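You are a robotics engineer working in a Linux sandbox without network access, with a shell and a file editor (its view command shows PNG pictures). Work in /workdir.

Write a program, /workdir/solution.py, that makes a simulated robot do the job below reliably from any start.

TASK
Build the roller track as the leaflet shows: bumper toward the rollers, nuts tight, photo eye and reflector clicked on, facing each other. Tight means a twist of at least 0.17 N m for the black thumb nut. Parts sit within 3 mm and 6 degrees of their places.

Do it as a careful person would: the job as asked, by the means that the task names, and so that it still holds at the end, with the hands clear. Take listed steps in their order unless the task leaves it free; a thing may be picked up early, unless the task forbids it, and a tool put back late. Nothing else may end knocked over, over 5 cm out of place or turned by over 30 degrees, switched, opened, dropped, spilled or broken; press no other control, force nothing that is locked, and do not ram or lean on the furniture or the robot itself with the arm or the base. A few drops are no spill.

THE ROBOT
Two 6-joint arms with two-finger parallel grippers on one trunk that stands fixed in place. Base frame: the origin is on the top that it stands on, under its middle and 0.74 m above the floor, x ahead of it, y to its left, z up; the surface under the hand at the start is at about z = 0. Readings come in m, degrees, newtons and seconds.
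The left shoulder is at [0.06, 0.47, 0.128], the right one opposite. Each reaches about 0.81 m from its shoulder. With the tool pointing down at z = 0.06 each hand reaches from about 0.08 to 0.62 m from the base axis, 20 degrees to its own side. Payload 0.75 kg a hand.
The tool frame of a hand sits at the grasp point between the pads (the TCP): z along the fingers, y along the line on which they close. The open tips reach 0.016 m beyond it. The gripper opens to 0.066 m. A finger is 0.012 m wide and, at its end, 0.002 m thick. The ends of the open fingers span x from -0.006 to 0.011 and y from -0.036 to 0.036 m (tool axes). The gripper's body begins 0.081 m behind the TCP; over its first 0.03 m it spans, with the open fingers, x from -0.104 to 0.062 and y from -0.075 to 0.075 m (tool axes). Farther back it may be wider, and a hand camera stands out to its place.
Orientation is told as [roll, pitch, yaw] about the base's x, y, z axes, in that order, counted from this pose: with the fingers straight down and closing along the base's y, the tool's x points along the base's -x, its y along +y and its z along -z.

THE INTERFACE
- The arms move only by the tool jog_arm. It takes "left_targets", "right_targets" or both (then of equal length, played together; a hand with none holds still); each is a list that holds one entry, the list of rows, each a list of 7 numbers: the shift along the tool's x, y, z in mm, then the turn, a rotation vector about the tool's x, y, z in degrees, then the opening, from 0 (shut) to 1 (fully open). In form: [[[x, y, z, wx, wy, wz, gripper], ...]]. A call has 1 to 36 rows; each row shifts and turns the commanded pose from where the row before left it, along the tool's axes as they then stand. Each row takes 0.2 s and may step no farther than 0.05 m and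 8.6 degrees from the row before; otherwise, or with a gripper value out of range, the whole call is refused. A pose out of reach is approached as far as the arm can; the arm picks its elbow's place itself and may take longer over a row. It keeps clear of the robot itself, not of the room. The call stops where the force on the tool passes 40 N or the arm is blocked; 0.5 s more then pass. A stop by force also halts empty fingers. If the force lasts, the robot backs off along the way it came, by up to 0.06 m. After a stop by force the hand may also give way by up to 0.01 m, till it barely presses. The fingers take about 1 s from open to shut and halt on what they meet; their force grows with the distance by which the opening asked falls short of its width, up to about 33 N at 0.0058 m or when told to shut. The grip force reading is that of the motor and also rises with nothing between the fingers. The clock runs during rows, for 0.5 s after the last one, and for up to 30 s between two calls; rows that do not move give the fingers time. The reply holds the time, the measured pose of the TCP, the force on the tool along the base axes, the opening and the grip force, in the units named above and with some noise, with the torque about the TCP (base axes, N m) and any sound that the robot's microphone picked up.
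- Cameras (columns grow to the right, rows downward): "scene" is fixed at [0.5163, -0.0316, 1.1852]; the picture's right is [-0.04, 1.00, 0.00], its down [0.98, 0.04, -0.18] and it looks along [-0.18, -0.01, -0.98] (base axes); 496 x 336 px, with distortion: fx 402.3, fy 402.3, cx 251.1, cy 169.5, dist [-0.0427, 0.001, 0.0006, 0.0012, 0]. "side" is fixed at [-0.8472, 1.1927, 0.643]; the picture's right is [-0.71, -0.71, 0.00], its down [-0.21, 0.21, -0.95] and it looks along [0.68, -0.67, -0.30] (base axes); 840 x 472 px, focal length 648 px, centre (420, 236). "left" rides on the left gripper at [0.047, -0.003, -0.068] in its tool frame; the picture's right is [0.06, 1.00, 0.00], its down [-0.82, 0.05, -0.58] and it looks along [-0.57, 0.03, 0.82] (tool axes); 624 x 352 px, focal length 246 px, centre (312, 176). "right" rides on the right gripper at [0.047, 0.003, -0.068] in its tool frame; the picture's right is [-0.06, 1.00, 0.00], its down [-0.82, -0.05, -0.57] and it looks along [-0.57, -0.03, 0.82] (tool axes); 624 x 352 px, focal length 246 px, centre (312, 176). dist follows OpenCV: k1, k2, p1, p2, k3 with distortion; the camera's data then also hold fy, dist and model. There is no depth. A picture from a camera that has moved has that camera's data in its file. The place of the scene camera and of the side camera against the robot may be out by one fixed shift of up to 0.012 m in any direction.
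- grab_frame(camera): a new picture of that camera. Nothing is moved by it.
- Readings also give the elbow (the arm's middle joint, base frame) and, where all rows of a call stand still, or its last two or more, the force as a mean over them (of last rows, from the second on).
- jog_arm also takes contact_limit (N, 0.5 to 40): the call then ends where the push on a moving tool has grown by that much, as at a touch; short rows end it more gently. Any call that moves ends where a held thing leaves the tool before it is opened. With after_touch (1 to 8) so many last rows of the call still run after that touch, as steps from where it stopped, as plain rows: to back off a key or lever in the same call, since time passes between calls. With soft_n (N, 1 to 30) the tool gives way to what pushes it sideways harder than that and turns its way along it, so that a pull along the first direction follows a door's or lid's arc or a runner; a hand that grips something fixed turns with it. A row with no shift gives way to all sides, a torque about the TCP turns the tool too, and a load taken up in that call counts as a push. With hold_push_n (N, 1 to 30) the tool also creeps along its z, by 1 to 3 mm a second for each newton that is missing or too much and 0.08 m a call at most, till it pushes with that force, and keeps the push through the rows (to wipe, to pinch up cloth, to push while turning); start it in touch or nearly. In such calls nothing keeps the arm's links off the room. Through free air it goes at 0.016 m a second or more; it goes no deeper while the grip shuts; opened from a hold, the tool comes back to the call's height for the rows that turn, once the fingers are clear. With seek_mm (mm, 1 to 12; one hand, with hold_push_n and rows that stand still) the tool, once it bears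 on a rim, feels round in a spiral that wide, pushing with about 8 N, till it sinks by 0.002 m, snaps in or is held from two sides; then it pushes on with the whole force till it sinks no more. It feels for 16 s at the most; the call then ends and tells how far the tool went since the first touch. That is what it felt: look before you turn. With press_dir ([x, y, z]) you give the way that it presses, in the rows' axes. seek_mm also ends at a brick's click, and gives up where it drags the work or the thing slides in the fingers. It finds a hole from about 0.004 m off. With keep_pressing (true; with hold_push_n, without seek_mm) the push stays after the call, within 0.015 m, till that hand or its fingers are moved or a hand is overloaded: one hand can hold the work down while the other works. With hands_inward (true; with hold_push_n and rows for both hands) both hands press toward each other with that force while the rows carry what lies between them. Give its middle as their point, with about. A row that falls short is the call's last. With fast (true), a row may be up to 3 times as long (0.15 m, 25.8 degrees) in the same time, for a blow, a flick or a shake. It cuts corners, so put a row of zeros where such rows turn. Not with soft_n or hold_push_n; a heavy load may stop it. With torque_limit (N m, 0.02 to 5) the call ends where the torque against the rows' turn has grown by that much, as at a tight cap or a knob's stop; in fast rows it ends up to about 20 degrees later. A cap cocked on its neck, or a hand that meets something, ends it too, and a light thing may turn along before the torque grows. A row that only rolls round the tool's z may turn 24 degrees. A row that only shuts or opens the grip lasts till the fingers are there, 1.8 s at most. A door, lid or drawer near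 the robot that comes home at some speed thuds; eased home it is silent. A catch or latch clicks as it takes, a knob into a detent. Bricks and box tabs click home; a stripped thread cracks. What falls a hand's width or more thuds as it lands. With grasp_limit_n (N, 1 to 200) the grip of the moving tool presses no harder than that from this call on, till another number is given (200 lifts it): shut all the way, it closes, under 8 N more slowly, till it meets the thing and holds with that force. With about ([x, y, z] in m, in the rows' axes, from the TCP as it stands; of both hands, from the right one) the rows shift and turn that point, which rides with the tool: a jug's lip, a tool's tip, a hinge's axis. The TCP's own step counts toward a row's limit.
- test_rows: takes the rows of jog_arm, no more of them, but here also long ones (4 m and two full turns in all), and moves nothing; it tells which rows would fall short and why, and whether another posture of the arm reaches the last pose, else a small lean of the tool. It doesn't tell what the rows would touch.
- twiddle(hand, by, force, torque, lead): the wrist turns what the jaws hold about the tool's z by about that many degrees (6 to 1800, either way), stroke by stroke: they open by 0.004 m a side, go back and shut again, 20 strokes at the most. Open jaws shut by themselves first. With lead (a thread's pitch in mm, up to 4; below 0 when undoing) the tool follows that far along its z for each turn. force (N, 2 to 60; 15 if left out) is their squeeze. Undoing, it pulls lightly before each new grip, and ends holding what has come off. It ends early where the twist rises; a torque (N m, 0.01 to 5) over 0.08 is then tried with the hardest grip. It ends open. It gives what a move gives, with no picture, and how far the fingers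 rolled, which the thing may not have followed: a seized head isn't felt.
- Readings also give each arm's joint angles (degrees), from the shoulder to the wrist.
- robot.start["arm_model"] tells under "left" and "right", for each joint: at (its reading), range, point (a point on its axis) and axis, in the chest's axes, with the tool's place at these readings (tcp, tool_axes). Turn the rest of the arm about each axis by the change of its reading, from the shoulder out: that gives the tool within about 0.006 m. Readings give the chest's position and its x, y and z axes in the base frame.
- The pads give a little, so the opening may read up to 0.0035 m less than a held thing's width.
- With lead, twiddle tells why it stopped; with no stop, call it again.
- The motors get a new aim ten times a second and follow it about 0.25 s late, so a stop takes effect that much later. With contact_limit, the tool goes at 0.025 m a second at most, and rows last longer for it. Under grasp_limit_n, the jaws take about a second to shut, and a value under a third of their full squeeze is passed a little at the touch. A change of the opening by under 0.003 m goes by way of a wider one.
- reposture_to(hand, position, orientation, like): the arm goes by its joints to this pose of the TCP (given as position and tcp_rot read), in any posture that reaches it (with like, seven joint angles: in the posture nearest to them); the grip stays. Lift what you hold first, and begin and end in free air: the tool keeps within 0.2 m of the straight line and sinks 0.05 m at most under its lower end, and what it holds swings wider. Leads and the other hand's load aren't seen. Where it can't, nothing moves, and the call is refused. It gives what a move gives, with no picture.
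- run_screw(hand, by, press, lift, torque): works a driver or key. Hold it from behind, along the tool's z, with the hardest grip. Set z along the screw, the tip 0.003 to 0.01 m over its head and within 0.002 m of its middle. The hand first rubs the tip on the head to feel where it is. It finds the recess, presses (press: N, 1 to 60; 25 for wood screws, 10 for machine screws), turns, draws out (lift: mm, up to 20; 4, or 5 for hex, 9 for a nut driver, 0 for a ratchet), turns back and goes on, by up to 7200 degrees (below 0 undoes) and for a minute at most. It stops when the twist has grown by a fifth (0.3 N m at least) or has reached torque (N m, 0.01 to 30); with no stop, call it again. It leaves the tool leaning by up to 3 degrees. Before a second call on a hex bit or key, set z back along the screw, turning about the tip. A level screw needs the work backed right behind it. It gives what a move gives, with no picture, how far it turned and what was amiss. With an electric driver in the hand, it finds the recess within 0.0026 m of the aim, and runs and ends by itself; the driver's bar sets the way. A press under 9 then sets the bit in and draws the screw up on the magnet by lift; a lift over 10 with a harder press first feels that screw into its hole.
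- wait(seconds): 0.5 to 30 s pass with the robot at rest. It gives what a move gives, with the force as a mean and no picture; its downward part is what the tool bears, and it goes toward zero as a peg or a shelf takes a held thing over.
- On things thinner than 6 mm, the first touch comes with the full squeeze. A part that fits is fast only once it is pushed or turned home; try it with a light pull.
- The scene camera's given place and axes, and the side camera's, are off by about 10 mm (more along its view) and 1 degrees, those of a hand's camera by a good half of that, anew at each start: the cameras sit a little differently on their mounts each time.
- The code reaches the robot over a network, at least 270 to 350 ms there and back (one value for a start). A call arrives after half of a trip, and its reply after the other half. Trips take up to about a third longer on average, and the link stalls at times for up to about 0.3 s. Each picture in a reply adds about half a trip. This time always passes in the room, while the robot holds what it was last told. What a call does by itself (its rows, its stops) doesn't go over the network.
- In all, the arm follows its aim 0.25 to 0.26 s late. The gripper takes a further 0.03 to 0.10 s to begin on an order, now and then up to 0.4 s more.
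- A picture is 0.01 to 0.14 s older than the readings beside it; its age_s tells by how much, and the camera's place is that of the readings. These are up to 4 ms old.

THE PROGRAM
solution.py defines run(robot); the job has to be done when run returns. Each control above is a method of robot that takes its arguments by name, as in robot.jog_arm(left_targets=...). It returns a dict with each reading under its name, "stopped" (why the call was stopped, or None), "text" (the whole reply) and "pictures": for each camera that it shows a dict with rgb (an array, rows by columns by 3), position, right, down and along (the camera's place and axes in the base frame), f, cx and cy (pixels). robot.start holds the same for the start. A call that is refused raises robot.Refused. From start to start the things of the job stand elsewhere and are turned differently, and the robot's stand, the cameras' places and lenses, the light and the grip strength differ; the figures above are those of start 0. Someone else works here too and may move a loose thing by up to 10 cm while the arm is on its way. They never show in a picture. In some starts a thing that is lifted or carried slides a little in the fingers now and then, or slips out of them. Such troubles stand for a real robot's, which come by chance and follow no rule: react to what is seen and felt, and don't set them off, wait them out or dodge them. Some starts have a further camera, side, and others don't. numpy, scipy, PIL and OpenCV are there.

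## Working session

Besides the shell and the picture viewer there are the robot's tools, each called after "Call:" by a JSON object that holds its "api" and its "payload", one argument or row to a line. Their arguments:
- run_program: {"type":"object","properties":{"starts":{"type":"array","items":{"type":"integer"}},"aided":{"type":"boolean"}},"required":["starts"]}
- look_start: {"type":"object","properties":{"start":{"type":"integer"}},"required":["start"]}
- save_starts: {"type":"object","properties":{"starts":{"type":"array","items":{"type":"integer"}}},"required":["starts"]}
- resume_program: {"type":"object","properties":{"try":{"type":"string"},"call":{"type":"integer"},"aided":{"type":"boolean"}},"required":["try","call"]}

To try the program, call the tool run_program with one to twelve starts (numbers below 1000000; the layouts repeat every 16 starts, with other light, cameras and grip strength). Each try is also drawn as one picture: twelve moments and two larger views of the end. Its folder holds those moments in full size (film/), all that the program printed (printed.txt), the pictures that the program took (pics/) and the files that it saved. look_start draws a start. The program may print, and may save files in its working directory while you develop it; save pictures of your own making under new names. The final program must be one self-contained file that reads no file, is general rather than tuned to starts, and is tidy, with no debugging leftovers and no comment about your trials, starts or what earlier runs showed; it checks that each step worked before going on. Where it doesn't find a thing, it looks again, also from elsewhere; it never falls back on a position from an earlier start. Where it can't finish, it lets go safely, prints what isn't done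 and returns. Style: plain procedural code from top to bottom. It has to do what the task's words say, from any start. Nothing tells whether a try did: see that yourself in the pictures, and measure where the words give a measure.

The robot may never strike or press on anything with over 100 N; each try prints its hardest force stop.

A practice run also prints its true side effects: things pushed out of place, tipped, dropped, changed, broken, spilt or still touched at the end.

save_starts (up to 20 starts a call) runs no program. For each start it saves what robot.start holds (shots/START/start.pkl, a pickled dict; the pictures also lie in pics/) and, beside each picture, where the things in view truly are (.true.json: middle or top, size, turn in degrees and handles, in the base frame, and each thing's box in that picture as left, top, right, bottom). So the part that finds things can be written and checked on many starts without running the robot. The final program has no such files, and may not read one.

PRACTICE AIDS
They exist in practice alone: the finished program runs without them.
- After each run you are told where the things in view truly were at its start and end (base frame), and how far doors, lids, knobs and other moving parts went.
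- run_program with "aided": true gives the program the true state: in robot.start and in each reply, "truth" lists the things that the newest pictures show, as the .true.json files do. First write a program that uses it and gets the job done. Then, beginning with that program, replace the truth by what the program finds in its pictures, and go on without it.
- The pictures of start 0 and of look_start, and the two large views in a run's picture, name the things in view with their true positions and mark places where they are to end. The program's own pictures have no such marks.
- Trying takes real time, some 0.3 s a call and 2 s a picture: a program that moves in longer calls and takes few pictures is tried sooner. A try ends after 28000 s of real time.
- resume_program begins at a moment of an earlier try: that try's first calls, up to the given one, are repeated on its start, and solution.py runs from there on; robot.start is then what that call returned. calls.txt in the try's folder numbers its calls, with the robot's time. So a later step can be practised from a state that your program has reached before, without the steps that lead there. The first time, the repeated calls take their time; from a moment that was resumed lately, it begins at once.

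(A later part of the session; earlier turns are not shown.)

```bash
cd /workdir; ls; wc -l src/* dev/* tools/*
```

```text
dev
pics
runs
shots
solution.py
src
start0
tools
v
   167 src/a_geo.py
    52 src/b_shapes.py
   225 src/c_see.py
   188 src/d_arm.py
   209 src/e_plan.py
    78 src/f_move.py
   135 src/h_work.py
    44 dev/bed.pkl
    25 dev/bed.py
    43 dev/e1.py
    10 dev/e10.py
    28 dev/e11.py
    28 dev/e12.py
    30 dev/e13.py
    16 dev/e2.py
    16 dev/e3.py
    17 dev/e4.py
    16 dev/e5.py
    33 dev/e6.py
    17 dev/e7.py
    13 dev/e8.py
    28 dev/e9.py
    45 dev/fing.py
    62 dev/hook.py
   840 dev/kin.pkl
    24 dev/kin.py
    25 dev/kin2.py
    33 dev/kin3.py
    17 dev/leaf.py
    14 dev/leaf2.py
    48 dev/parts.py
    20 dev/plan1.py
     5 dev/plan2.py
    28 dev/start.py
     9 dev/tru.py
    49 dev/x0.py
    80 tools/dv.py
    12 tools/grid.py
     5 tools/mk.py
    11 tools/plot.py
    10 tools/sheet.py
    15 tools/show.py
     8 tools/tr.py
     6 tools/up.py
  2784 total
```

```bash
cd /workdir; cat src/a_geo.py src/b_shapes.py
```

```text
"""Builds the roller track: strips, rollers, end stop, guide rails, nuts, photo eye and reflector.

Lengths are in mm and poses are 4 x 4 matrices. The readings of the arms are degrees off, so every
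grip and every fit is aimed by matching the edges of a model of the part to a hand camera's picture.
"""
import functools

import cv2
import numpy as np
from scipy.optimize import least_squares
from scipy.spatial import ConvexHull
from scipy.spatial.transform import Rotation

cv2.setNumThreads(1)
X, Y, Z = np.eye(3)


# ---------------------------------------------------------------- poses

def pose(shift=(0, 0, 0), turn=(0, 0, 0)):
    """Pose from a shift and a rotation vector in degrees."""
    T = np.eye(4)
    T[:3, :3] = cv2.Rodrigues(np.radians(np.array(turn, float)))[0]
    T[:3, 3] = shift
    return T


def step(v):
    return pose(v[:3], v[3:])


def unstep(T):
    return np.r_[T[:3, 3], np.degrees(Rotation.from_matrix(T[:3, :3]).as_rotvec())]


def frame(x, z, origin):
    """Pose with the given z axis, and with its x axis as near to x as can be."""
    z = unit(z)
    y = unit(np.cross(z, x))
    T = np.eye(4)
    T[:3] = np.c_[np.cross(y, z), y, z, origin]
    return T


def inv(T):
    return np.linalg.inv(T)


def adjoint(T):
    """Takes small steps from the frame of T to the frame that T is given in."""
    R = T[:3, :3]
    return np.block([[R, np.radians(np.cross(T[:3, 3], R.T).T)], [0 * R, R]])


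def carry(T, points):
    return np.asarray(points, float) @ T[:3, :3].T + T[:3, 3]


def norm(v):
    return np.linalg.norm(v, axis=-1)


def unit(v):
    return np.asarray(v, float) / (norm(v)[..., None] + 1e-12)


def angle(a, b):
    return np.degrees(np.arccos(np.clip(unit(a) @ unit(b), -1, 1)))


def heading(v):
    return np.degrees(np.arctan2(v[1], v[0]))


def shifted(T, by):
    return pose(by) @ T


def turned(T, turn, about):
    return pose(about, turn) @ pose(-np.asarray(about, float)) @ T


def spin(axis, degrees):
    return pose(turn=np.asarray(axis) * degrees)


def loose(T, about, mm, degrees):
    """A spread for track: likely shifts along and turns about the axes of the frame that T is given in."""
    sizes = np.diag(np.r_[np.ones(3) * mm, np.ones(3) * degrees])
    return adjoint(inv(T) @ pose(carry(T, about))) @ sizes


# ---------------------------------------------------------------- shapes
# A shape holds points on its edges (place, tangent and the normals of the two faces that meet there),
# tubes, whose outline depends on the view, and convex solids, which hide what lies behind them.

def solid(corners):
    corners = np.array(corners, float)
    planes = np.unique(ConvexHull(corners).equations.round(4), axis=0)
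    return dict(edges=[], tubes=[], solids=[(corners, planes)])


def edge(a, b, n1, n2, gap=2.0):
    a, b = np.array(a, float), np.array(b, float)
    count = max(1, int(norm(b - a) / gap + 0.37))
    places = a + np.outer((np.arange(count) + 0.5) / count, b - a)
    return dict(edges=[np.c_[places, np.tile(np.r_[unit(b - a), n1, n2], (count, 1))]], tubes=[], solids=[])


def join(*shapes):
    return {key: [item for shape in shapes for item in shape[key]] for key in ('edges', 'tubes', 'solids')}


def moved(shape, T):
    R = T[:3, :3]
    return dict(edges=[np.c_[carry(T, e[:, :3]), (e[:, 3:].reshape(-1, 3) @ R.T).reshape(-1, 9)] for e in shape['edges']],
                tubes=[(carry(T, a), carry(T, b), r) for a, b, r in shape['tubes']],
                solids=[(carry(T, corners), planes @ inv(T)) for corners, planes in shape['solids']])


def prism(profile, y0, y1, foot=True):
    """Edges of a profile, given counterclockwise in x and z, drawn out along y."""
    points = [np.array([x, 0.0, z]) for x, z in profile]
    sides = list(zip(points, points[1:] + points[:1]))
    normals = [unit(np.cross(Y, b - a)) for a, b in sides]
    pieces = []
    for i, (a, b) in enumerate(sides):
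        if foot or normals[i][2] > -0.9:
            pieces += [edge(a + y * Y, b + y * Y, normals[i], side * Y) for y, side in ((y0, -1), (y1, 1))]
        if foot or min(normals[i][2], normals[i - 1][2]) > -0.9:
            pieces.append(edge(a + y0 * Y, a + y1 * Y, normals[i], normals[i - 1]))
    return join(*pieces)


def block(xs, ys, zs):
    return solid([(x, y, z) for x in xs for y in ys for z in zs])


def box(xs, ys, zs, foot=True):
    (x0, x1), (y0, y1), (z0, z1) = sorted(xs), sorted(ys), sorted(zs)
    return join(prism([(x0, z0), (x1, z0), (x1, z1), (x0, z1)], y0, y1, foot), block(xs, ys, zs))


def ring(x, y, z, radius, up=1, outer=1):
    turn = np.linspace(0, 2 * np.pi, int(8 + 3.3 * radius), endpoint=False)
    out = np.c_[np.cos(turn), np.sin(turn), 0 * turn]
    points = np.c_[[x, y, z] + radius * out, np.cross(Z, out), np.tile(up * Z, (len(out), 1)), out if outer else 0 * out]
    return dict(edges=[points], tubes=[], solids=[])


def cylinder(x, y, radius, z0, z1, foot=True):
    turn = np.linspace(0, 2 * np.pi, 12, endpoint=False)
    body = solid([(x + radius * np.cos(t), y + radius * np.sin(t), z) for t in turn for z in (z0, z1)])
    body['tubes'] = [(np.array([x, y, z0], float), np.array([x, y, z1], float), radius)]
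    return join(body, ring(x, y, z1, radius), *([ring(x, y, z0, radius, -1)] if foot else []))


def cloud(shape, gap=3.0):
    """Points on the surfaces of a shape's solids."""
    points = []
    for corners, _ in shape['solids']:
        for a, b, c in corners[ConvexHull(corners).simplices]:
            count = int(max(norm(b - a), norm(c - a), norm(c - b)) / gap) + 1
            u, v = np.mgrid[:count + 1, :count + 1].reshape(2, -1, 1) / count
            points.append((a + u * (b - a) + v * (c - a))[(u + v)[:, 0] < 1.001])
    points = np.vstack(points)
    return points[np.unique((points * 1.3 / gap).round(), axis=0, return_index=True)[1]]


def fingers(opening):
    """The fingers and the gripper's front in the tool's frame."""
    blade = [(8.4, 0, 16), (-1.2, 0, 16), (8.4, 1.9, 16), (-1.2, 1.9, 16), (-32, 8.6, -68), (-32, 38, -68),
             (19.5, 25.6, -38.8), (18.5, 5.6, -38.8), (19.5, 38, -68), (18.5, 8.6, -68)]
    root = [(x, y, z) for x, z in ((15, -37), (22, -44), (26, -49), (27.5, -54), (27, -75), (15, -75)) for y in (6, 36)]
    return join(*(solid([(x, side * (opening / 2 + y), z) for x, y, z in part]) for part in (blade, root) for side in (-1, 1)))


def finger_edges(opening):
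    lines = [((8.4, 0, 16), (-1.2, 0, 16), 0.8), ((-1.2, 0, 16), (-25.7, 6.8, -50.8), 2), ((8.4, 1.9, 16), (19.5, 25.6, -38.8), 2)]
    return join(*(edge(*[(x, side * (opening / 2 + y), z) for x, y, z in (a, b)], X, -Z, gap) for a, b, gap in lines for side in (-1, 1)))


def bed_shape():
    """The origin lies on the table amid the four studs, and x points to the end stop."""
    pieces = [box((-150, 176.7), (-75.3, 75.3), (0.3, 9.4))]
    for side in (-1, 1):
        post = [(151, 59), (158.3, 59), (158.3, 68.7), (165.5, 68.7), (165.5, 59), (172.8, 59), (172.8, 74.8), (151, 74.8)]
        pieces += [box((-142.4, 142.4), (58 * side, 72 * side), (9.4, 18.1), False),
                   box((28, 56), (75.3 * side, 109 * side), (0.3, 9)),
                   cylinder(42, 97 * side, 7, 9, 36.7), cylinder(42, 97 * side, 3.75, 36.7, 45.5),
                   cylinder(-105, 65 * side, 2.7, 18, 66), cylinder(105, 65 * side, 2.7, 18, 66),
                   moved(prism([(x, y * side) for x, y in post[::side]], -42, -9.4), pose(turn=(-90, 0, 0))),
                   block((151, 158.3), (59 * side, 74.8 * side), (9, 42)), block((165.5, 172.8), (59 * side, 74.8 * side), (9, 42)),
                   block((158.3, 165.5), (68.7 * side, 74.8 * side), (9, 42))]
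    return join(*pieces)


def strip_shape():
    notches = 35 * (np.arange(8) - 3.5)
    profile = [(-142.5, 0), (142.5, 0), (142.5, 20)]
    for x in notches[::-1]:
        profile += [(x + 5.5, 20), (x + 3.7, 18), (x + 3.7, 9), (x - 3.7, 9), (x - 3.7, 18), (x - 5.5, 20)]
    teeth = zip(np.r_[-142.5, notches + 3.7], np.r_[notches - 3.7, 142.5])
    return join(prism(profile + [(-142.5, 20)], -7, 7), block((-142.5, 142.5), (-7, 7), (0, 9)),
                *(solid([(x, y, z) for x, z in ((a, 9), (b, 9), (a, 18), (b, 18), (a + 1.8, 20), (b - 1.8, 20)) for y in (-7, 7)]) for a, b in teeth),
                *(ring(x, 0, z, 3.3, up, 0) for x in (-105, 105) for z, up in ((0, -1), (20, 1))))


ALONG_X = pose(turn=(0, 90, 0))
BED = bed_shape()
STRIP = strip_shape()
RAIL = join(box((-142.5, 142.5), (-7, 7), (0, 12)), *(ring(x, 0, z, 3.3, up, 0) for x in (-105, 105) for z, up in ((0, -1), (12, 1))))
ROLLER = join(moved(cylinder(0, 0, 10, -54, 54), ALONG_X), *(moved(cylinder(0, 0, 3, 54, 69, False), pose(turn=(0, a, 0))) for a in (90, -90)))
STOP = join(box((-68, 68), (-3, 3), (0, 52)), box((-40, 40), (3, 9), (33.2, 47)))
NUT = join(cylinder(0, 0, 11.6, 4, 13), ring(0, 0, 13, 3.15, 1, 0), block((-5, 5), (-5, 5), (0, 4)))
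EYE = join(box((-9.8, 9.8), (-12.7, 12.7), (0, 35.6)), moved(cylinder(0, 0, 7, 9.8, 12.8), pose((0, 0, 26)) @ ALONG_X))
REFLECTOR = box((-7.7, 7.7), (-14.6, 14.6), (0, 35.6))
LEAFLET = moved(box((0, 1.5), (-210, 210), (0, 300)), pose(turn=(0, 32, 0)))
BODY = join(block((-109, 67), (-80, 80), (-200, -77)), block((35, 60), (-14, 14), (-81, -58)))
```

```bash
cd /workdir; cat src/c_see.py src/d_arm.py
```

```text
# ---------------------------------------------------------------- matching shapes to pictures

def prepare(raw):
    """A picture without distortion, with its camera's pose as read and its edge strengths."""
    rgb = np.ascontiguousarray(raw['rgb'])
    f, centre = raw['f'], np.array([raw['cx'], raw['cy']]) - 0.5
    if 'dist' in raw:
        given = np.array([[f, 0, centre[0]], [0, raw['fy'], centre[1]], [0, 0, 1]])
        rgb = cv2.undistort(rgb, given, np.array(raw['dist'], float), None, np.array([[f, 0, centre[0]], [0, f, centre[1]], [0, 0, 1]]))
    tone = cv2.GaussianBlur(np.sqrt(rgb.astype(np.float32) + 4), (0, 0), 0.6)
    du, dv = (cv2.Sobel(tone, cv2.CV_32F, a, 1 - a, ksize=3, scale=1 / 8) for a in (1, 0))
    grain = max(0.02, float(np.median(norm(du))))
    read = frame(np.array(raw['right'], float), np.array(raw['along'], float), np.array(raw['position']) * 1000)
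    return dict(rgb=rgb, f=f, centre=centre, read=read, pose=read, du=du / grain, dv=dv / grain)


def project(pic, points):
    """Pixels of points given in the camera's frame."""
    return pic['centre'] + pic['f'] * points[..., :2] / np.maximum(points[..., 2:], 1)


def sample(image, pixels):
    pixels = pixels.astype(np.float32)
    return cv2.remap(image, pixels[..., 0], pixels[..., 1], cv2.INTER_LINEAR)


def sample_points(image, pixels):
    padded = np.resize(pixels, (len(pixels) // 1000 + 1, 1000, 2))
    return sample(image, padded).reshape(-1, *image.shape[2:])[:len(pixels)]


def hidden(eye, points, solids, margin=0.0):
    """Which points lie behind or in one of the solids, as seen from the eye."""
    rays = points - eye
    length = norm(rays)
    rays = rays / length[:, None]
    out = np.zeros(len(points), bool)
    for corners, planes in solids:
        middle = corners.mean(0) - eye
        along = rays @ middle
        near = np.flatnonzero((middle @ middle - along ** 2 < (norm(corners - middle - eye).max() + 3) ** 2) & ~out)
        if len(near):
            slope = rays[near] @ planes[:, :3].T + 1e-9
            cross = -(planes[:, :3] @ eye + planes[:, 3] - margin) / slope
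            enter = np.where(slope < 0, cross, 0).max(1)
            leave = np.where(slope > 0, cross, np.inf).min(1)
            out[near] = enter < np.minimum(leave, length[near])
    return out


def outline(pic, shape, T, others=(), gap=2.5):
    """Points and tangents, in the shape's frame, of the edges that the picture shows when the shape is at T."""
    view = inv(pic['pose']) @ T
    eye = inv(view)[:3, 3]
    edges = np.vstack(shape['edges'])
    sight = unit(eye - edges[:, :3])
    facing = np.maximum((sight * edges[:, 6:9]).sum(1), (sight * edges[:, 9:]).sum(1))
    found = [edges[(facing > 0.03) & (np.abs((sight * edges[:, 3:6]).sum(1)) < 0.97), :6]]
    for a, b, radius in shape['tubes']:
        axis = unit(b - a)
        out = eye - a - axis * ((eye - a) @ axis)
        if norm(out) > 2 * radius:
            near = radius / norm(out)
            for side in (-1, 1):
                rim = radius * (near * unit(out) + side * np.sqrt(1 - near ** 2) * np.cross(axis, unit(out)))
                found.append(edge(a + rim, b + rim, Z, Z)['edges'][0][:, :6])
    found = np.vstack(found)
    seen = carry(view, found[:, :3])
    pixels = project(pic, seen)
    ahead = project(pic, seen + found[:, 3:] @ view[:3, :3].T) - pixels
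    keep = (seen[:, 2] > 20) & (pixels > 3).all(1) & (pixels < np.array(pic['rgb'].shape[1::-1]) - 4).all(1)
    spacing = norm(ahead) * 2 / gap
    keep &= (np.arange(len(found)) * 0.618) % 1 < spacing
    found = found[keep]
    points = carry(T, found[:, :3])
    eye = pic['pose'][:3, 3]
    keep = ~hidden(eye, points, moved(dict(shape, edges=[], tubes=[]), T)['solids'] + list(others), -0.3)
    keep &= ~hidden(np.zeros(3), carry(inv(pic['pose']), points), pic.get('fingers', ()), pic.get('margin', 0.6))
    return found[keep]


def linearise(pic, T, found):
    """Pixels and normals of edge points, and how the pixels move with a small step of the shape in its own frame."""
    view = inv(pic['pose']) @ T
    R = view[:3, :3]
    seen = carry(view, found[:, :3])
    pixels = project(pic, seen)
    lens = np.zeros((len(seen), 2, 3))
    lens[:, 0, 0] = lens[:, 1, 1] = 1
    lens[:, :, 2] = -seen[:, :2] / seen[:, 2:]
    lens = (lens * (pic['f'] / seen[:, 2])[:, None, None]) @ R
    tangent = unit(np.einsum('nij,nj->ni', lens, found[:, 3:]))
    moves = np.concatenate([lens, np.radians(np.cross(found[:, None, :3], lens))], 2)
    return pixels, tangent[:, ::-1] * [1, -1], moves


def edge_field(pic):
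    """For each of 12 directions of the normal and each pixel: the nearest edge pixel that has such a normal."""
    if 'field' not in pic:
        uu, uv, vv = (cv2.blur((pic[a] * pic[b]).sum(2), (2, 2), anchor=(0, 0)) for a, b in (('du', 'du'), ('du', 'dv'), ('dv', 'dv')))
        uu, uv, vv = (cv2.blur(m, (2, 2), anchor=(1, 1)) for m in (uu, uv, vv))
        turn = 0.5 * np.arctan2(2 * uv, uu - vv)
        strength = np.sqrt((pic['du'] ** 2 + pic['dv'] ** 2).sum(2))
        v, u = np.nonzero(strength > 4)
        at, turn, top = np.c_[u, v].astype(np.float32), turn[v, u], strength[v, u]
        normal = np.c_[np.cos(turn), np.sin(turn)]
        before, after = (sample_points(strength, at + k * normal) for k in (-1, 1))
        ridge = (top >= before) & (top > after)
        at = at + normal * (0.5 * (before - after) / np.minimum(before - 2 * top + after, -1e-6))[:, None]
        field = []
        for k in range(12):
            mine = ridge & (np.cos(2 * (turn - k * np.pi / 12)) > 0.83)
            blank = np.ones(strength.shape, np.uint8)
            blank[v[mine], u[mine]] = 0
            labels = cv2.distanceTransformWithLabels(blank, cv2.DIST_L2, 3, labelType=cv2.DIST_LABEL_PIXEL)[1]
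            field.append(np.r_[-1e3, at[mine, 0] + 1j * at[mine, 1]].astype(np.complex64)[labels * mine.any()])
        pic['field'] = np.array(field)
    return pic['field']


def telling(normals, moves, spread):
    """Weights that let the few points which alone fix some direction count as much as the many on long edges."""
    J = np.einsum('ni,nij->nj', normals, moves) @ spread
    share = np.ones(len(J))
    for _ in range(3):
        share = np.sqrt(share * ((J @ np.linalg.inv((J.T * share) @ J / len(J) + 0.3 * np.eye(J.shape[1]))) * J).sum(1) + 1e-9)
        share = np.minimum(share / share.mean(), 4)
    return share / share.mean()


def search(pic, pixels, normals, moves, spread, tries):
    """Likely steps of the shape, best first: many random steps within the spread are each drawn to the nearest edges."""
    share = telling(normals, moves, spread).cumsum()
    pick = np.searchsorted(share, (np.arange(150) + 0.5) / 150 * share[-1])
    pixels, normals, moves = pixels[pick] @ [1, 1j], normals[pick] @ [1, 1j], moves[pick] @ spread
    field = edge_field(pic)
    height, width = field.shape[1:]
    layer = (np.angle(normals) * 12 / np.pi).round().astype(int) % 12 * height * width
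    moves = (moves[:, 0] + 1j * moves[:, 1]).astype(np.complex64)
    pixels, normals = pixels.astype(np.complex64), normals.astype(np.complex64).conj()
    J = (moves * normals[:, None]).real
    free = J.shape[1]
    pairs = (J[:, :, None] * J[:, None, :]).reshape(len(J), -1)
    wide = float(np.sqrt((J ** 2).sum(1).mean()))
    steps = np.random.default_rng(0).normal(size=(int(np.clip(40 * wide, 60, 900)), free)).astype(np.float32) * 1.2
    steps[0] = 0
    for soft in (5, 4, 3, 3, 2, 2, 1.5, 1.5, 1, 1, 1):
        soft = min(soft, max(1, 0.6 * wide))
        at = pixels + steps @ moves.T
        way = field.ravel()[layer + (at.imag + 0.5).astype(int).clip(0, height - 1) * width + (at.real + 0.5).astype(int).clip(0, width - 1)] - at
        near = 1 / (1 + (way.real ** 2 + way.imag ** 2) / (2 * soft * soft))
        merit = near.mean(1) - 0.003 * (steps ** 2).sum(1)
        order = np.argsort(-merit)[:max(60, int(0.75 * len(steps)))]
        steps, trust, way = steps[order], near[order] ** 2 / (soft * soft), (way[order] * normals).real
        told = (trust @ pairs).reshape(-1, free, free) + np.eye(free, dtype=np.float32)
        steps = steps + np.float32(1.3) * np.linalg.solve(told, ((trust * way) @ J - steps)[..., None])[..., 0]
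    chosen = steps[:1]
    for candidate in steps:
        if len(chosen) < tries and np.abs((chosen - candidate) @ J.T).max(1).min() > 1.5:
            chosen = np.vstack([chosen, candidate])
    return chosen @ spread.T


def nearest_edges(pic, pixels, normals, reach):
    """For each point, the way along its normal to the most likely edge, and how clear that edge is."""
    ways = np.arange(-reach - 1, reach + 1.1, 0.5)
    line = pixels[:, None] + normals[:, None] * ways[:, None]
    du, dv = sample(pic['du'], line), sample(pic['dv'], line)
    nu, nv = normals[:, 0, None, None], normals[:, 1, None, None]
    across, along = norm(du * nu + dv * nv), norm(du * nv - dv * nu)
    clear = across ** 2 / (across ** 2 + 25) * (across ** 2 / (across ** 2 + along ** 2 + 1e-6)) ** 3
    peak = (across[:, 2:-2] >= across[:, 1:-3]) & (across[:, 2:-2] > across[:, 3:-1])
    best = (peak * clear[:, 2:-2] * np.exp(-(ways[2:-2] / reach) ** 2 * 1.5)).argmax(1) + 2
    rows = np.arange(len(best))
    before, top, after = (across[rows, best + k] for k in (-2, 0, 2))
    way = ways[best] + np.clip(0.5 * (before - after) / np.minimum(before - 2 * top + after, -1e-6), -0.5, 0.5)
    return way, clear[rows, best] * peak[rows, best - 2]


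def settle(pic, T, found, origin, spread):
    """Refines a pose on the nearest edges. Gives it with the share of its outline that shows, and what the picture tells."""
    weight = np.linalg.inv(spread @ spread.T + 1e-6 * np.eye(6))
    for reach in (2.5, 2, 1.5):
        pixels, normals, moves = linearise(pic, T, found)
        way, clear = nearest_edges(pic, pixels, normals, reach)
        J = np.einsum('ni,nij->nj', normals, moves)
        off, change = unstep(inv(origin) @ T), np.zeros(6)
        for _ in range(3):
            trust = clear / (1 + ((way - J @ change) / (0.4 * reach)) ** 2) ** 2 * min(1, 150 / len(J))
            told = (J.T * trust) @ J
            change = np.linalg.solve(told + weight, (J.T * trust) @ way - weight @ off)
        T = T @ step(change)
    off = off + change
    match = float(np.mean(telling(normals, moves, spread) * clear * np.exp(-((way - J @ change) / 0.9) ** 2)))
    seen = off + np.linalg.solve(told + 1e-6 * np.eye(6), (J.T * trust) @ (way - J @ change))
    return dict(pose=T, match=match, merit=match - 0.003 * off @ weight @ off, told=told, seen=seen, count=len(found))


def track(pic, shape, T, spread, others=(), tries=3, origin=None):
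    """Matches a shape to a picture, near the pose T. The columns of spread are the likely steps in the shape's frame."""
    best = dict(pose=T, match=0.0, merit=-1.0, told=np.zeros((6, 6)), seen=np.zeros(6), count=0)
    found = outline(pic, shape, T, others)
    if len(found) < 8:
        return best
    for start in search(pic, *linearise(pic, T, found), spread, tries):
        start = T @ step(start)
        shown = outline(pic, shape, start, others)
        if len(shown) >= 8:
            best = max(best, settle(pic, start, shown, *(origin or (T, spread))), key=lambda fit: fit['merit'])
    return best


def hunt(pic, shape, T, spread, others=()):
    """Like track, but starts from several poses where the spread covers many pixels."""
    found = outline(pic, shape, T, others)
    wide = np.sqrt(((linearise(pic, T, found)[2] @ spread) ** 2).sum((1, 2)).mean()) if len(found) else 0
    if wide < 12:
        return track(pic, shape, T, spread, others)
    starts = np.random.default_rng(1).normal(size=(min(int(wide / 3), 12), 6)) * 0.6
    starts[0] = 0
    fits = [track(pic, shape, T @ step(spread @ start), 0.6 * spread, others, 3, (T, spread)) for start in starts]
    best = max(fits, key=lambda fit: fit['merit'])
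    return max(best, track(pic, shape, best['pose'], spread * 5 / wide, others, 3, (T, spread)), key=lambda fit: fit['merit'])


# ---------------------------------------------------------------- the arms and what is known of them

HANDS = ('left', 'right')
SHOULDER = dict(left=np.array([60, 470, 128.0]), right=np.array([60, -470, 128.0]))
MOUNT = dict(left=frame([0.0597, 0.9982, 0], [-0.5735, 0.0342, 0.8185], [47.1, -2.86, -69.3]),
             right=frame([-0.0597, 0.9982, 0], [-0.5735, -0.0342, 0.8185], [46.8, 2.8, -67.9]))
SLACK = np.array([0.18, 0.64, 0.46, 0.13, 0.2, 0.18])   # friction lets each joint rest this many degrees from its aim
SHAKE = np.array([0.1, 0.17, 0.17, 0.12, 0.17, 0.17])   # and each move ends about this far off
SAG = np.array([0, 0.4, 0.2, 0, 0, 0])
LOCAL = np.array([0.4, 0.4, 0.4, 0.12, 0.12, 0.12])     # what offsets of the joints leave unexplained
ERRORS = dict(left=slice(0, 15), right=slice(15, 30))   # of each arm: six joint offsets, a shift of its base, a local error
arms = {}
world = {}


def joints(hand, T):
    """Waist, shoulder, elbow and the three wrist joints, for one pose or many."""
    wrist = T[..., :3, 3] - 199.8 * T[..., :3, 2] - SHOULDER[hand]
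    waist = np.arctan2(wrist[..., 1], wrist[..., 0])
    bend = np.arccos(np.clip((norm(wrist) ** 2 - 306 ** 2 - 300 ** 2) / (2 * 306 * 300), -1, 1))
    lift = np.arctan2(norm(wrist[..., :2]), wrist[..., 2]) - np.arctan2(300 * np.sin(bend), 306 + 300 * np.cos(bend))
    across = np.stack([-np.sin(waist), np.cos(waist), 0 * waist], -1)
    forearm = np.stack([np.sin(lift + bend) * np.cos(waist), np.sin(lift + bend) * np.sin(waist), np.cos(lift + bend)], -1)
    R = np.stack([np.cross(across, forearm), across, forearm], -2) @ T[..., :3, :3]
    return np.degrees(np.stack([waist, lift, bend, np.arctan2(R[..., 1, 2], R[..., 0, 2]), np.arccos(np.clip(R[..., 2, 2], -1, 1)),
                                np.arctan2(R[..., 2, 1], -R[..., 2, 0])], -1))


def links(hand, angles):
    """The pose behind each joint's link. The last is the tool's."""
    poses = [pose(SHOULDER[hand])]
    for axis, turn, length in zip((Z, Y, Y, Z, Y, Z), angles, (0, 306, 300, 0, 0, 199.8)):
        poses.append(poses[-1] @ pose(turn=axis * turn) @ pose(length * Z))
    return poses


def true_pose(hand, read):
    error = world['errors'][ERRORS[hand]]
    return shifted(links(hand, joints(hand, read) + error[:6])[-1], error[6:9]) @ step(error[9:])


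def joints_for(hand, T):
    """The joint readings at which the tool truly is at T."""
    error = world['errors'][ERRORS[hand]]
    return joints(hand, shifted(T @ inv(step(error[9:])), -error[6:9])) - error[:6]


def tool(hand):
    return true_pose(hand, arms[hand]['read'])


def strain(hand, T):
    """Zero for an easy pose, growing toward the limits of the joints, and endless beyond them."""
    angles = joints_for(hand, T)
    left = np.minimum(angles - [-160, -85, 20, -100, 15, -168], [160, 78, 158, 100, 122, 168] - angles)
    return np.where(left.min(-1) < 0, np.inf, (np.maximum(0, 1 - left / [10, 10, 30, 40, 12, 30]) ** 2).sum(-1))


def note(reply):
    for hand in HANDS:
        if hand + '_position' in reply:
            read = pose(np.array(reply[hand + '_position']) * 1000)
            read[:3, :3] = Rotation.from_euler('xyz', reply[hand + '_tcp_rot'], degrees=True).as_matrix() * [-1, 1, -1]
            arms[hand].update(read=read, opening=reply[hand + '_opening'] * 1000, force=np.array(reply[hand + '_ft_force']))
    return reply


def play(hand, aims, grip=None, **options):
    """Sends the aims as rows. Gives the reply to the last call."""
    arm = arms[hand]
    arm['grip'] = arm['grip'] if grip is None else float(np.clip(grip / 66, 0, 1))
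    for first in range(0, len(aims), 36):
        part = aims[first:first + 36]
        rows = [unstep(inv(a) @ b).round(4).tolist() + [arm['grip']] for a, b in zip([arm['aim']] + part, part)]
        reply = note(world['robot'].jog_arm(**{hand + '_targets': [rows]}, **options))
        arm['aim'] = part[-1]
        if reply['stopped'] or 'hold_push_n' in options:
            lose_aim(hand)
            break
    return reply


def lose_aim(hand):
    """After a stop, or a move that the robot steered itself, the aim is about where the tool is."""
    arms[hand].update(aim=arms[hand]['read'], sag=0.5 * SAG, sag_doubt=SLACK ** 2)


def spaced(poses, mm, degrees):
    """Poses along the straight legs between the given ones, in steps no longer than these."""
    out = []
    for a, b in zip(poses, poses[1:]):
        leg = unstep(inv(a) @ b)
        count = int(max(norm(leg[:3]) / mm, norm(leg[3:]) / degrees)) + 1
        out += [a @ step(leg * (k + 1) / count) for k in range(count)]
    return out


def follow(hand, path, grip=None, mm=45.0, free=True, **options):
    """Moves the tool through true poses. Each joint's aim leads by what its friction takes, and makes up for its sag."""
    arm = arms[hand]
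    first = at = joints(hand, arm['read'])
    lead, aims = np.zeros(6), [arm['aim']]
    for T in spaced([tool(hand)] + path, mm * 0.8, 6.5):
        wanted = joints_for(hand, T)
        lead = (lead + (wanted - at) * SLACK / SHAKE).clip(-SLACK, SLACK)
        at = wanted
        aims.append(links(hand, wanted + lead - arm['sag'])[-1])
    reply = play(hand, spaced(aims, 49, 8.5), grip, **options)
    if free and not reply['stopped']:
        doubt = arm['sag_doubt'] + SHAKE ** 2 * (0.06 + np.abs(at - first).max() / 15)
        gain = doubt / (doubt + SHAKE ** 2)
        arm['sag'] = arm['sag'] + gain * (joints(hand, arm['read']) - at).clip(-2, 2)
        arm['sag_doubt'] = doubt * (1 - gain)
    return reply


def hold_at(hand, T, mm=0.6, high=2.0, tries=6, point=(0, 0, 0)):
    """Brings the tool to T, until a point of the tool is that near to its place, sideways and in height."""
    for _ in range(tries):
        off = (carry(tool(hand), np.reshape(point, (-1, 3))) - carry(T, np.reshape(point, (-1, 3))))
        if norm(off[:, :2]).max() < mm and np.abs(off[:, 2]).max() < high:
            return True
        follow(hand, [T])
    return False


def within_reach(hand, T):
    """The pose, drawn toward the shoulder as far as is needed."""
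    wrist = T[:3, 3] - 199.8 * T[:3, 2] - SHOULDER[hand]
    out = norm(wrist[:2])
    return shifted(T, np.r_[wrist[:2] / out * min(0, np.sqrt(max(590 ** 2 - wrist[2] ** 2, 0)) - out), 0])


def look(hand):
    """A picture from a hand's camera, with the best guess of where it was taken."""
    arm, local = arms[hand], slice(ERRORS[hand].stop - 6, ERRORS[hand].stop)
    pic = prepare(world['robot'].grab_frame(camera=hand)['pictures'][hand])
    arm['read'] = pic['read'] @ inv(MOUNT[hand])
    way = unstep(inv(arm['looked']) @ arm['read'])
    kept = np.ones(33)
    kept[local] = np.exp(-norm(way[:3]) / 150 - norm(way[3:]) / 40)
    world['errors'] = world['errors'] * kept
    world['doubt'] = world['doubt'] * np.outer(kept, kept)
    world['doubt'][local, local] += np.diag((1 - kept[local] ** 2) * LOCAL ** 2)
    arm['looked'] = arm['read']
    pic.update(hand=hand, pose=tool(hand) @ arm['mount'], fingers=moved(fingers(arm['opening']), inv(arm['mount']))['solids'])
    return pic


def find_mount(hand, pic):
    """Where the camera truly sits, from the fingers in its picture."""
    pic = dict(pic, pose=MOUNT[hand], fingers=())
    fits = [track(pic, finger_edges(arms[hand]['opening']), pose(z * Z), np.diag([4, 3, 3, 0.4, 0.4, 0.4])) for z in (-10, -5, 0, 5, 10)]
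    best = max(fits, key=lambda fit: fit['match'])
    arms[hand]['mount'] = inv(best['pose']) @ MOUNT[hand]
    return best['match']


def sight_bed(pic):
    """Matches the bed to a hand's picture, and learns from it where the bed is and how the arm's readings err."""
    hand, bed = pic['hand'], world['bed']
    angles = joints(hand, arms[hand]['read']) + world['errors'][ERRORS[hand]][:6]
    turns = [adjoint(T) @ np.r_[0, 0, 0, axis] for T, axis in zip(links(hand, angles), (Z, Y, Y, Z, Y, Z))]
    H = np.zeros((6, 33))
    H[:, ERRORS[hand]] = -adjoint(inv(bed)) @ np.c_[np.transpose(turns), np.eye(6)[:, :3], adjoint(tool(hand))]
    H[[0, 1, 5], [30, 31, 32]] = 1
    spread = np.linalg.cholesky(H @ world['doubt'] @ H.T)
    fit = hunt(pic, built(), bed, 1.5 * spread, blocking(pic, [t for t in world['things'] if not part_of_frame(t)], False))
    if fit['match'] > 0.36:
        world['doubt'] = np.linalg.inv(np.linalg.inv(world['doubt']) + H.T @ fit['told'] @ H)
        change = world['doubt'] @ H.T @ fit['told'] @ fit['seen']
        world['errors'] = world['errors'] + np.r_[change[:30], 0, 0, 0]
        world['bed'] = bed @ pose((change[30], change[31], 0), change[32] * Z)
        pic['pose'] = tool(hand) @ arms[hand]['mount']
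    return fit['match']


def begin(robot):
    arm_doubt = np.r_[1, 0.6, 0.6, 3, 2.2, 2.2, 6, 4, 1.5, LOCAL]
    world.update(robot=robot, things=[], errors=np.zeros(33), doubt=np.diag(np.r_[arm_doubt, arm_doubt, 10, 10, 1.5] ** 2))
    for hand in HANDS:
        arms[hand] = dict(grip=1.0, mount=MOUNT[hand])
    note(robot.start)
    for hand in HANDS:
        lose_aim(hand)
        arms[hand]['looked'] = arms[hand]['read']
```

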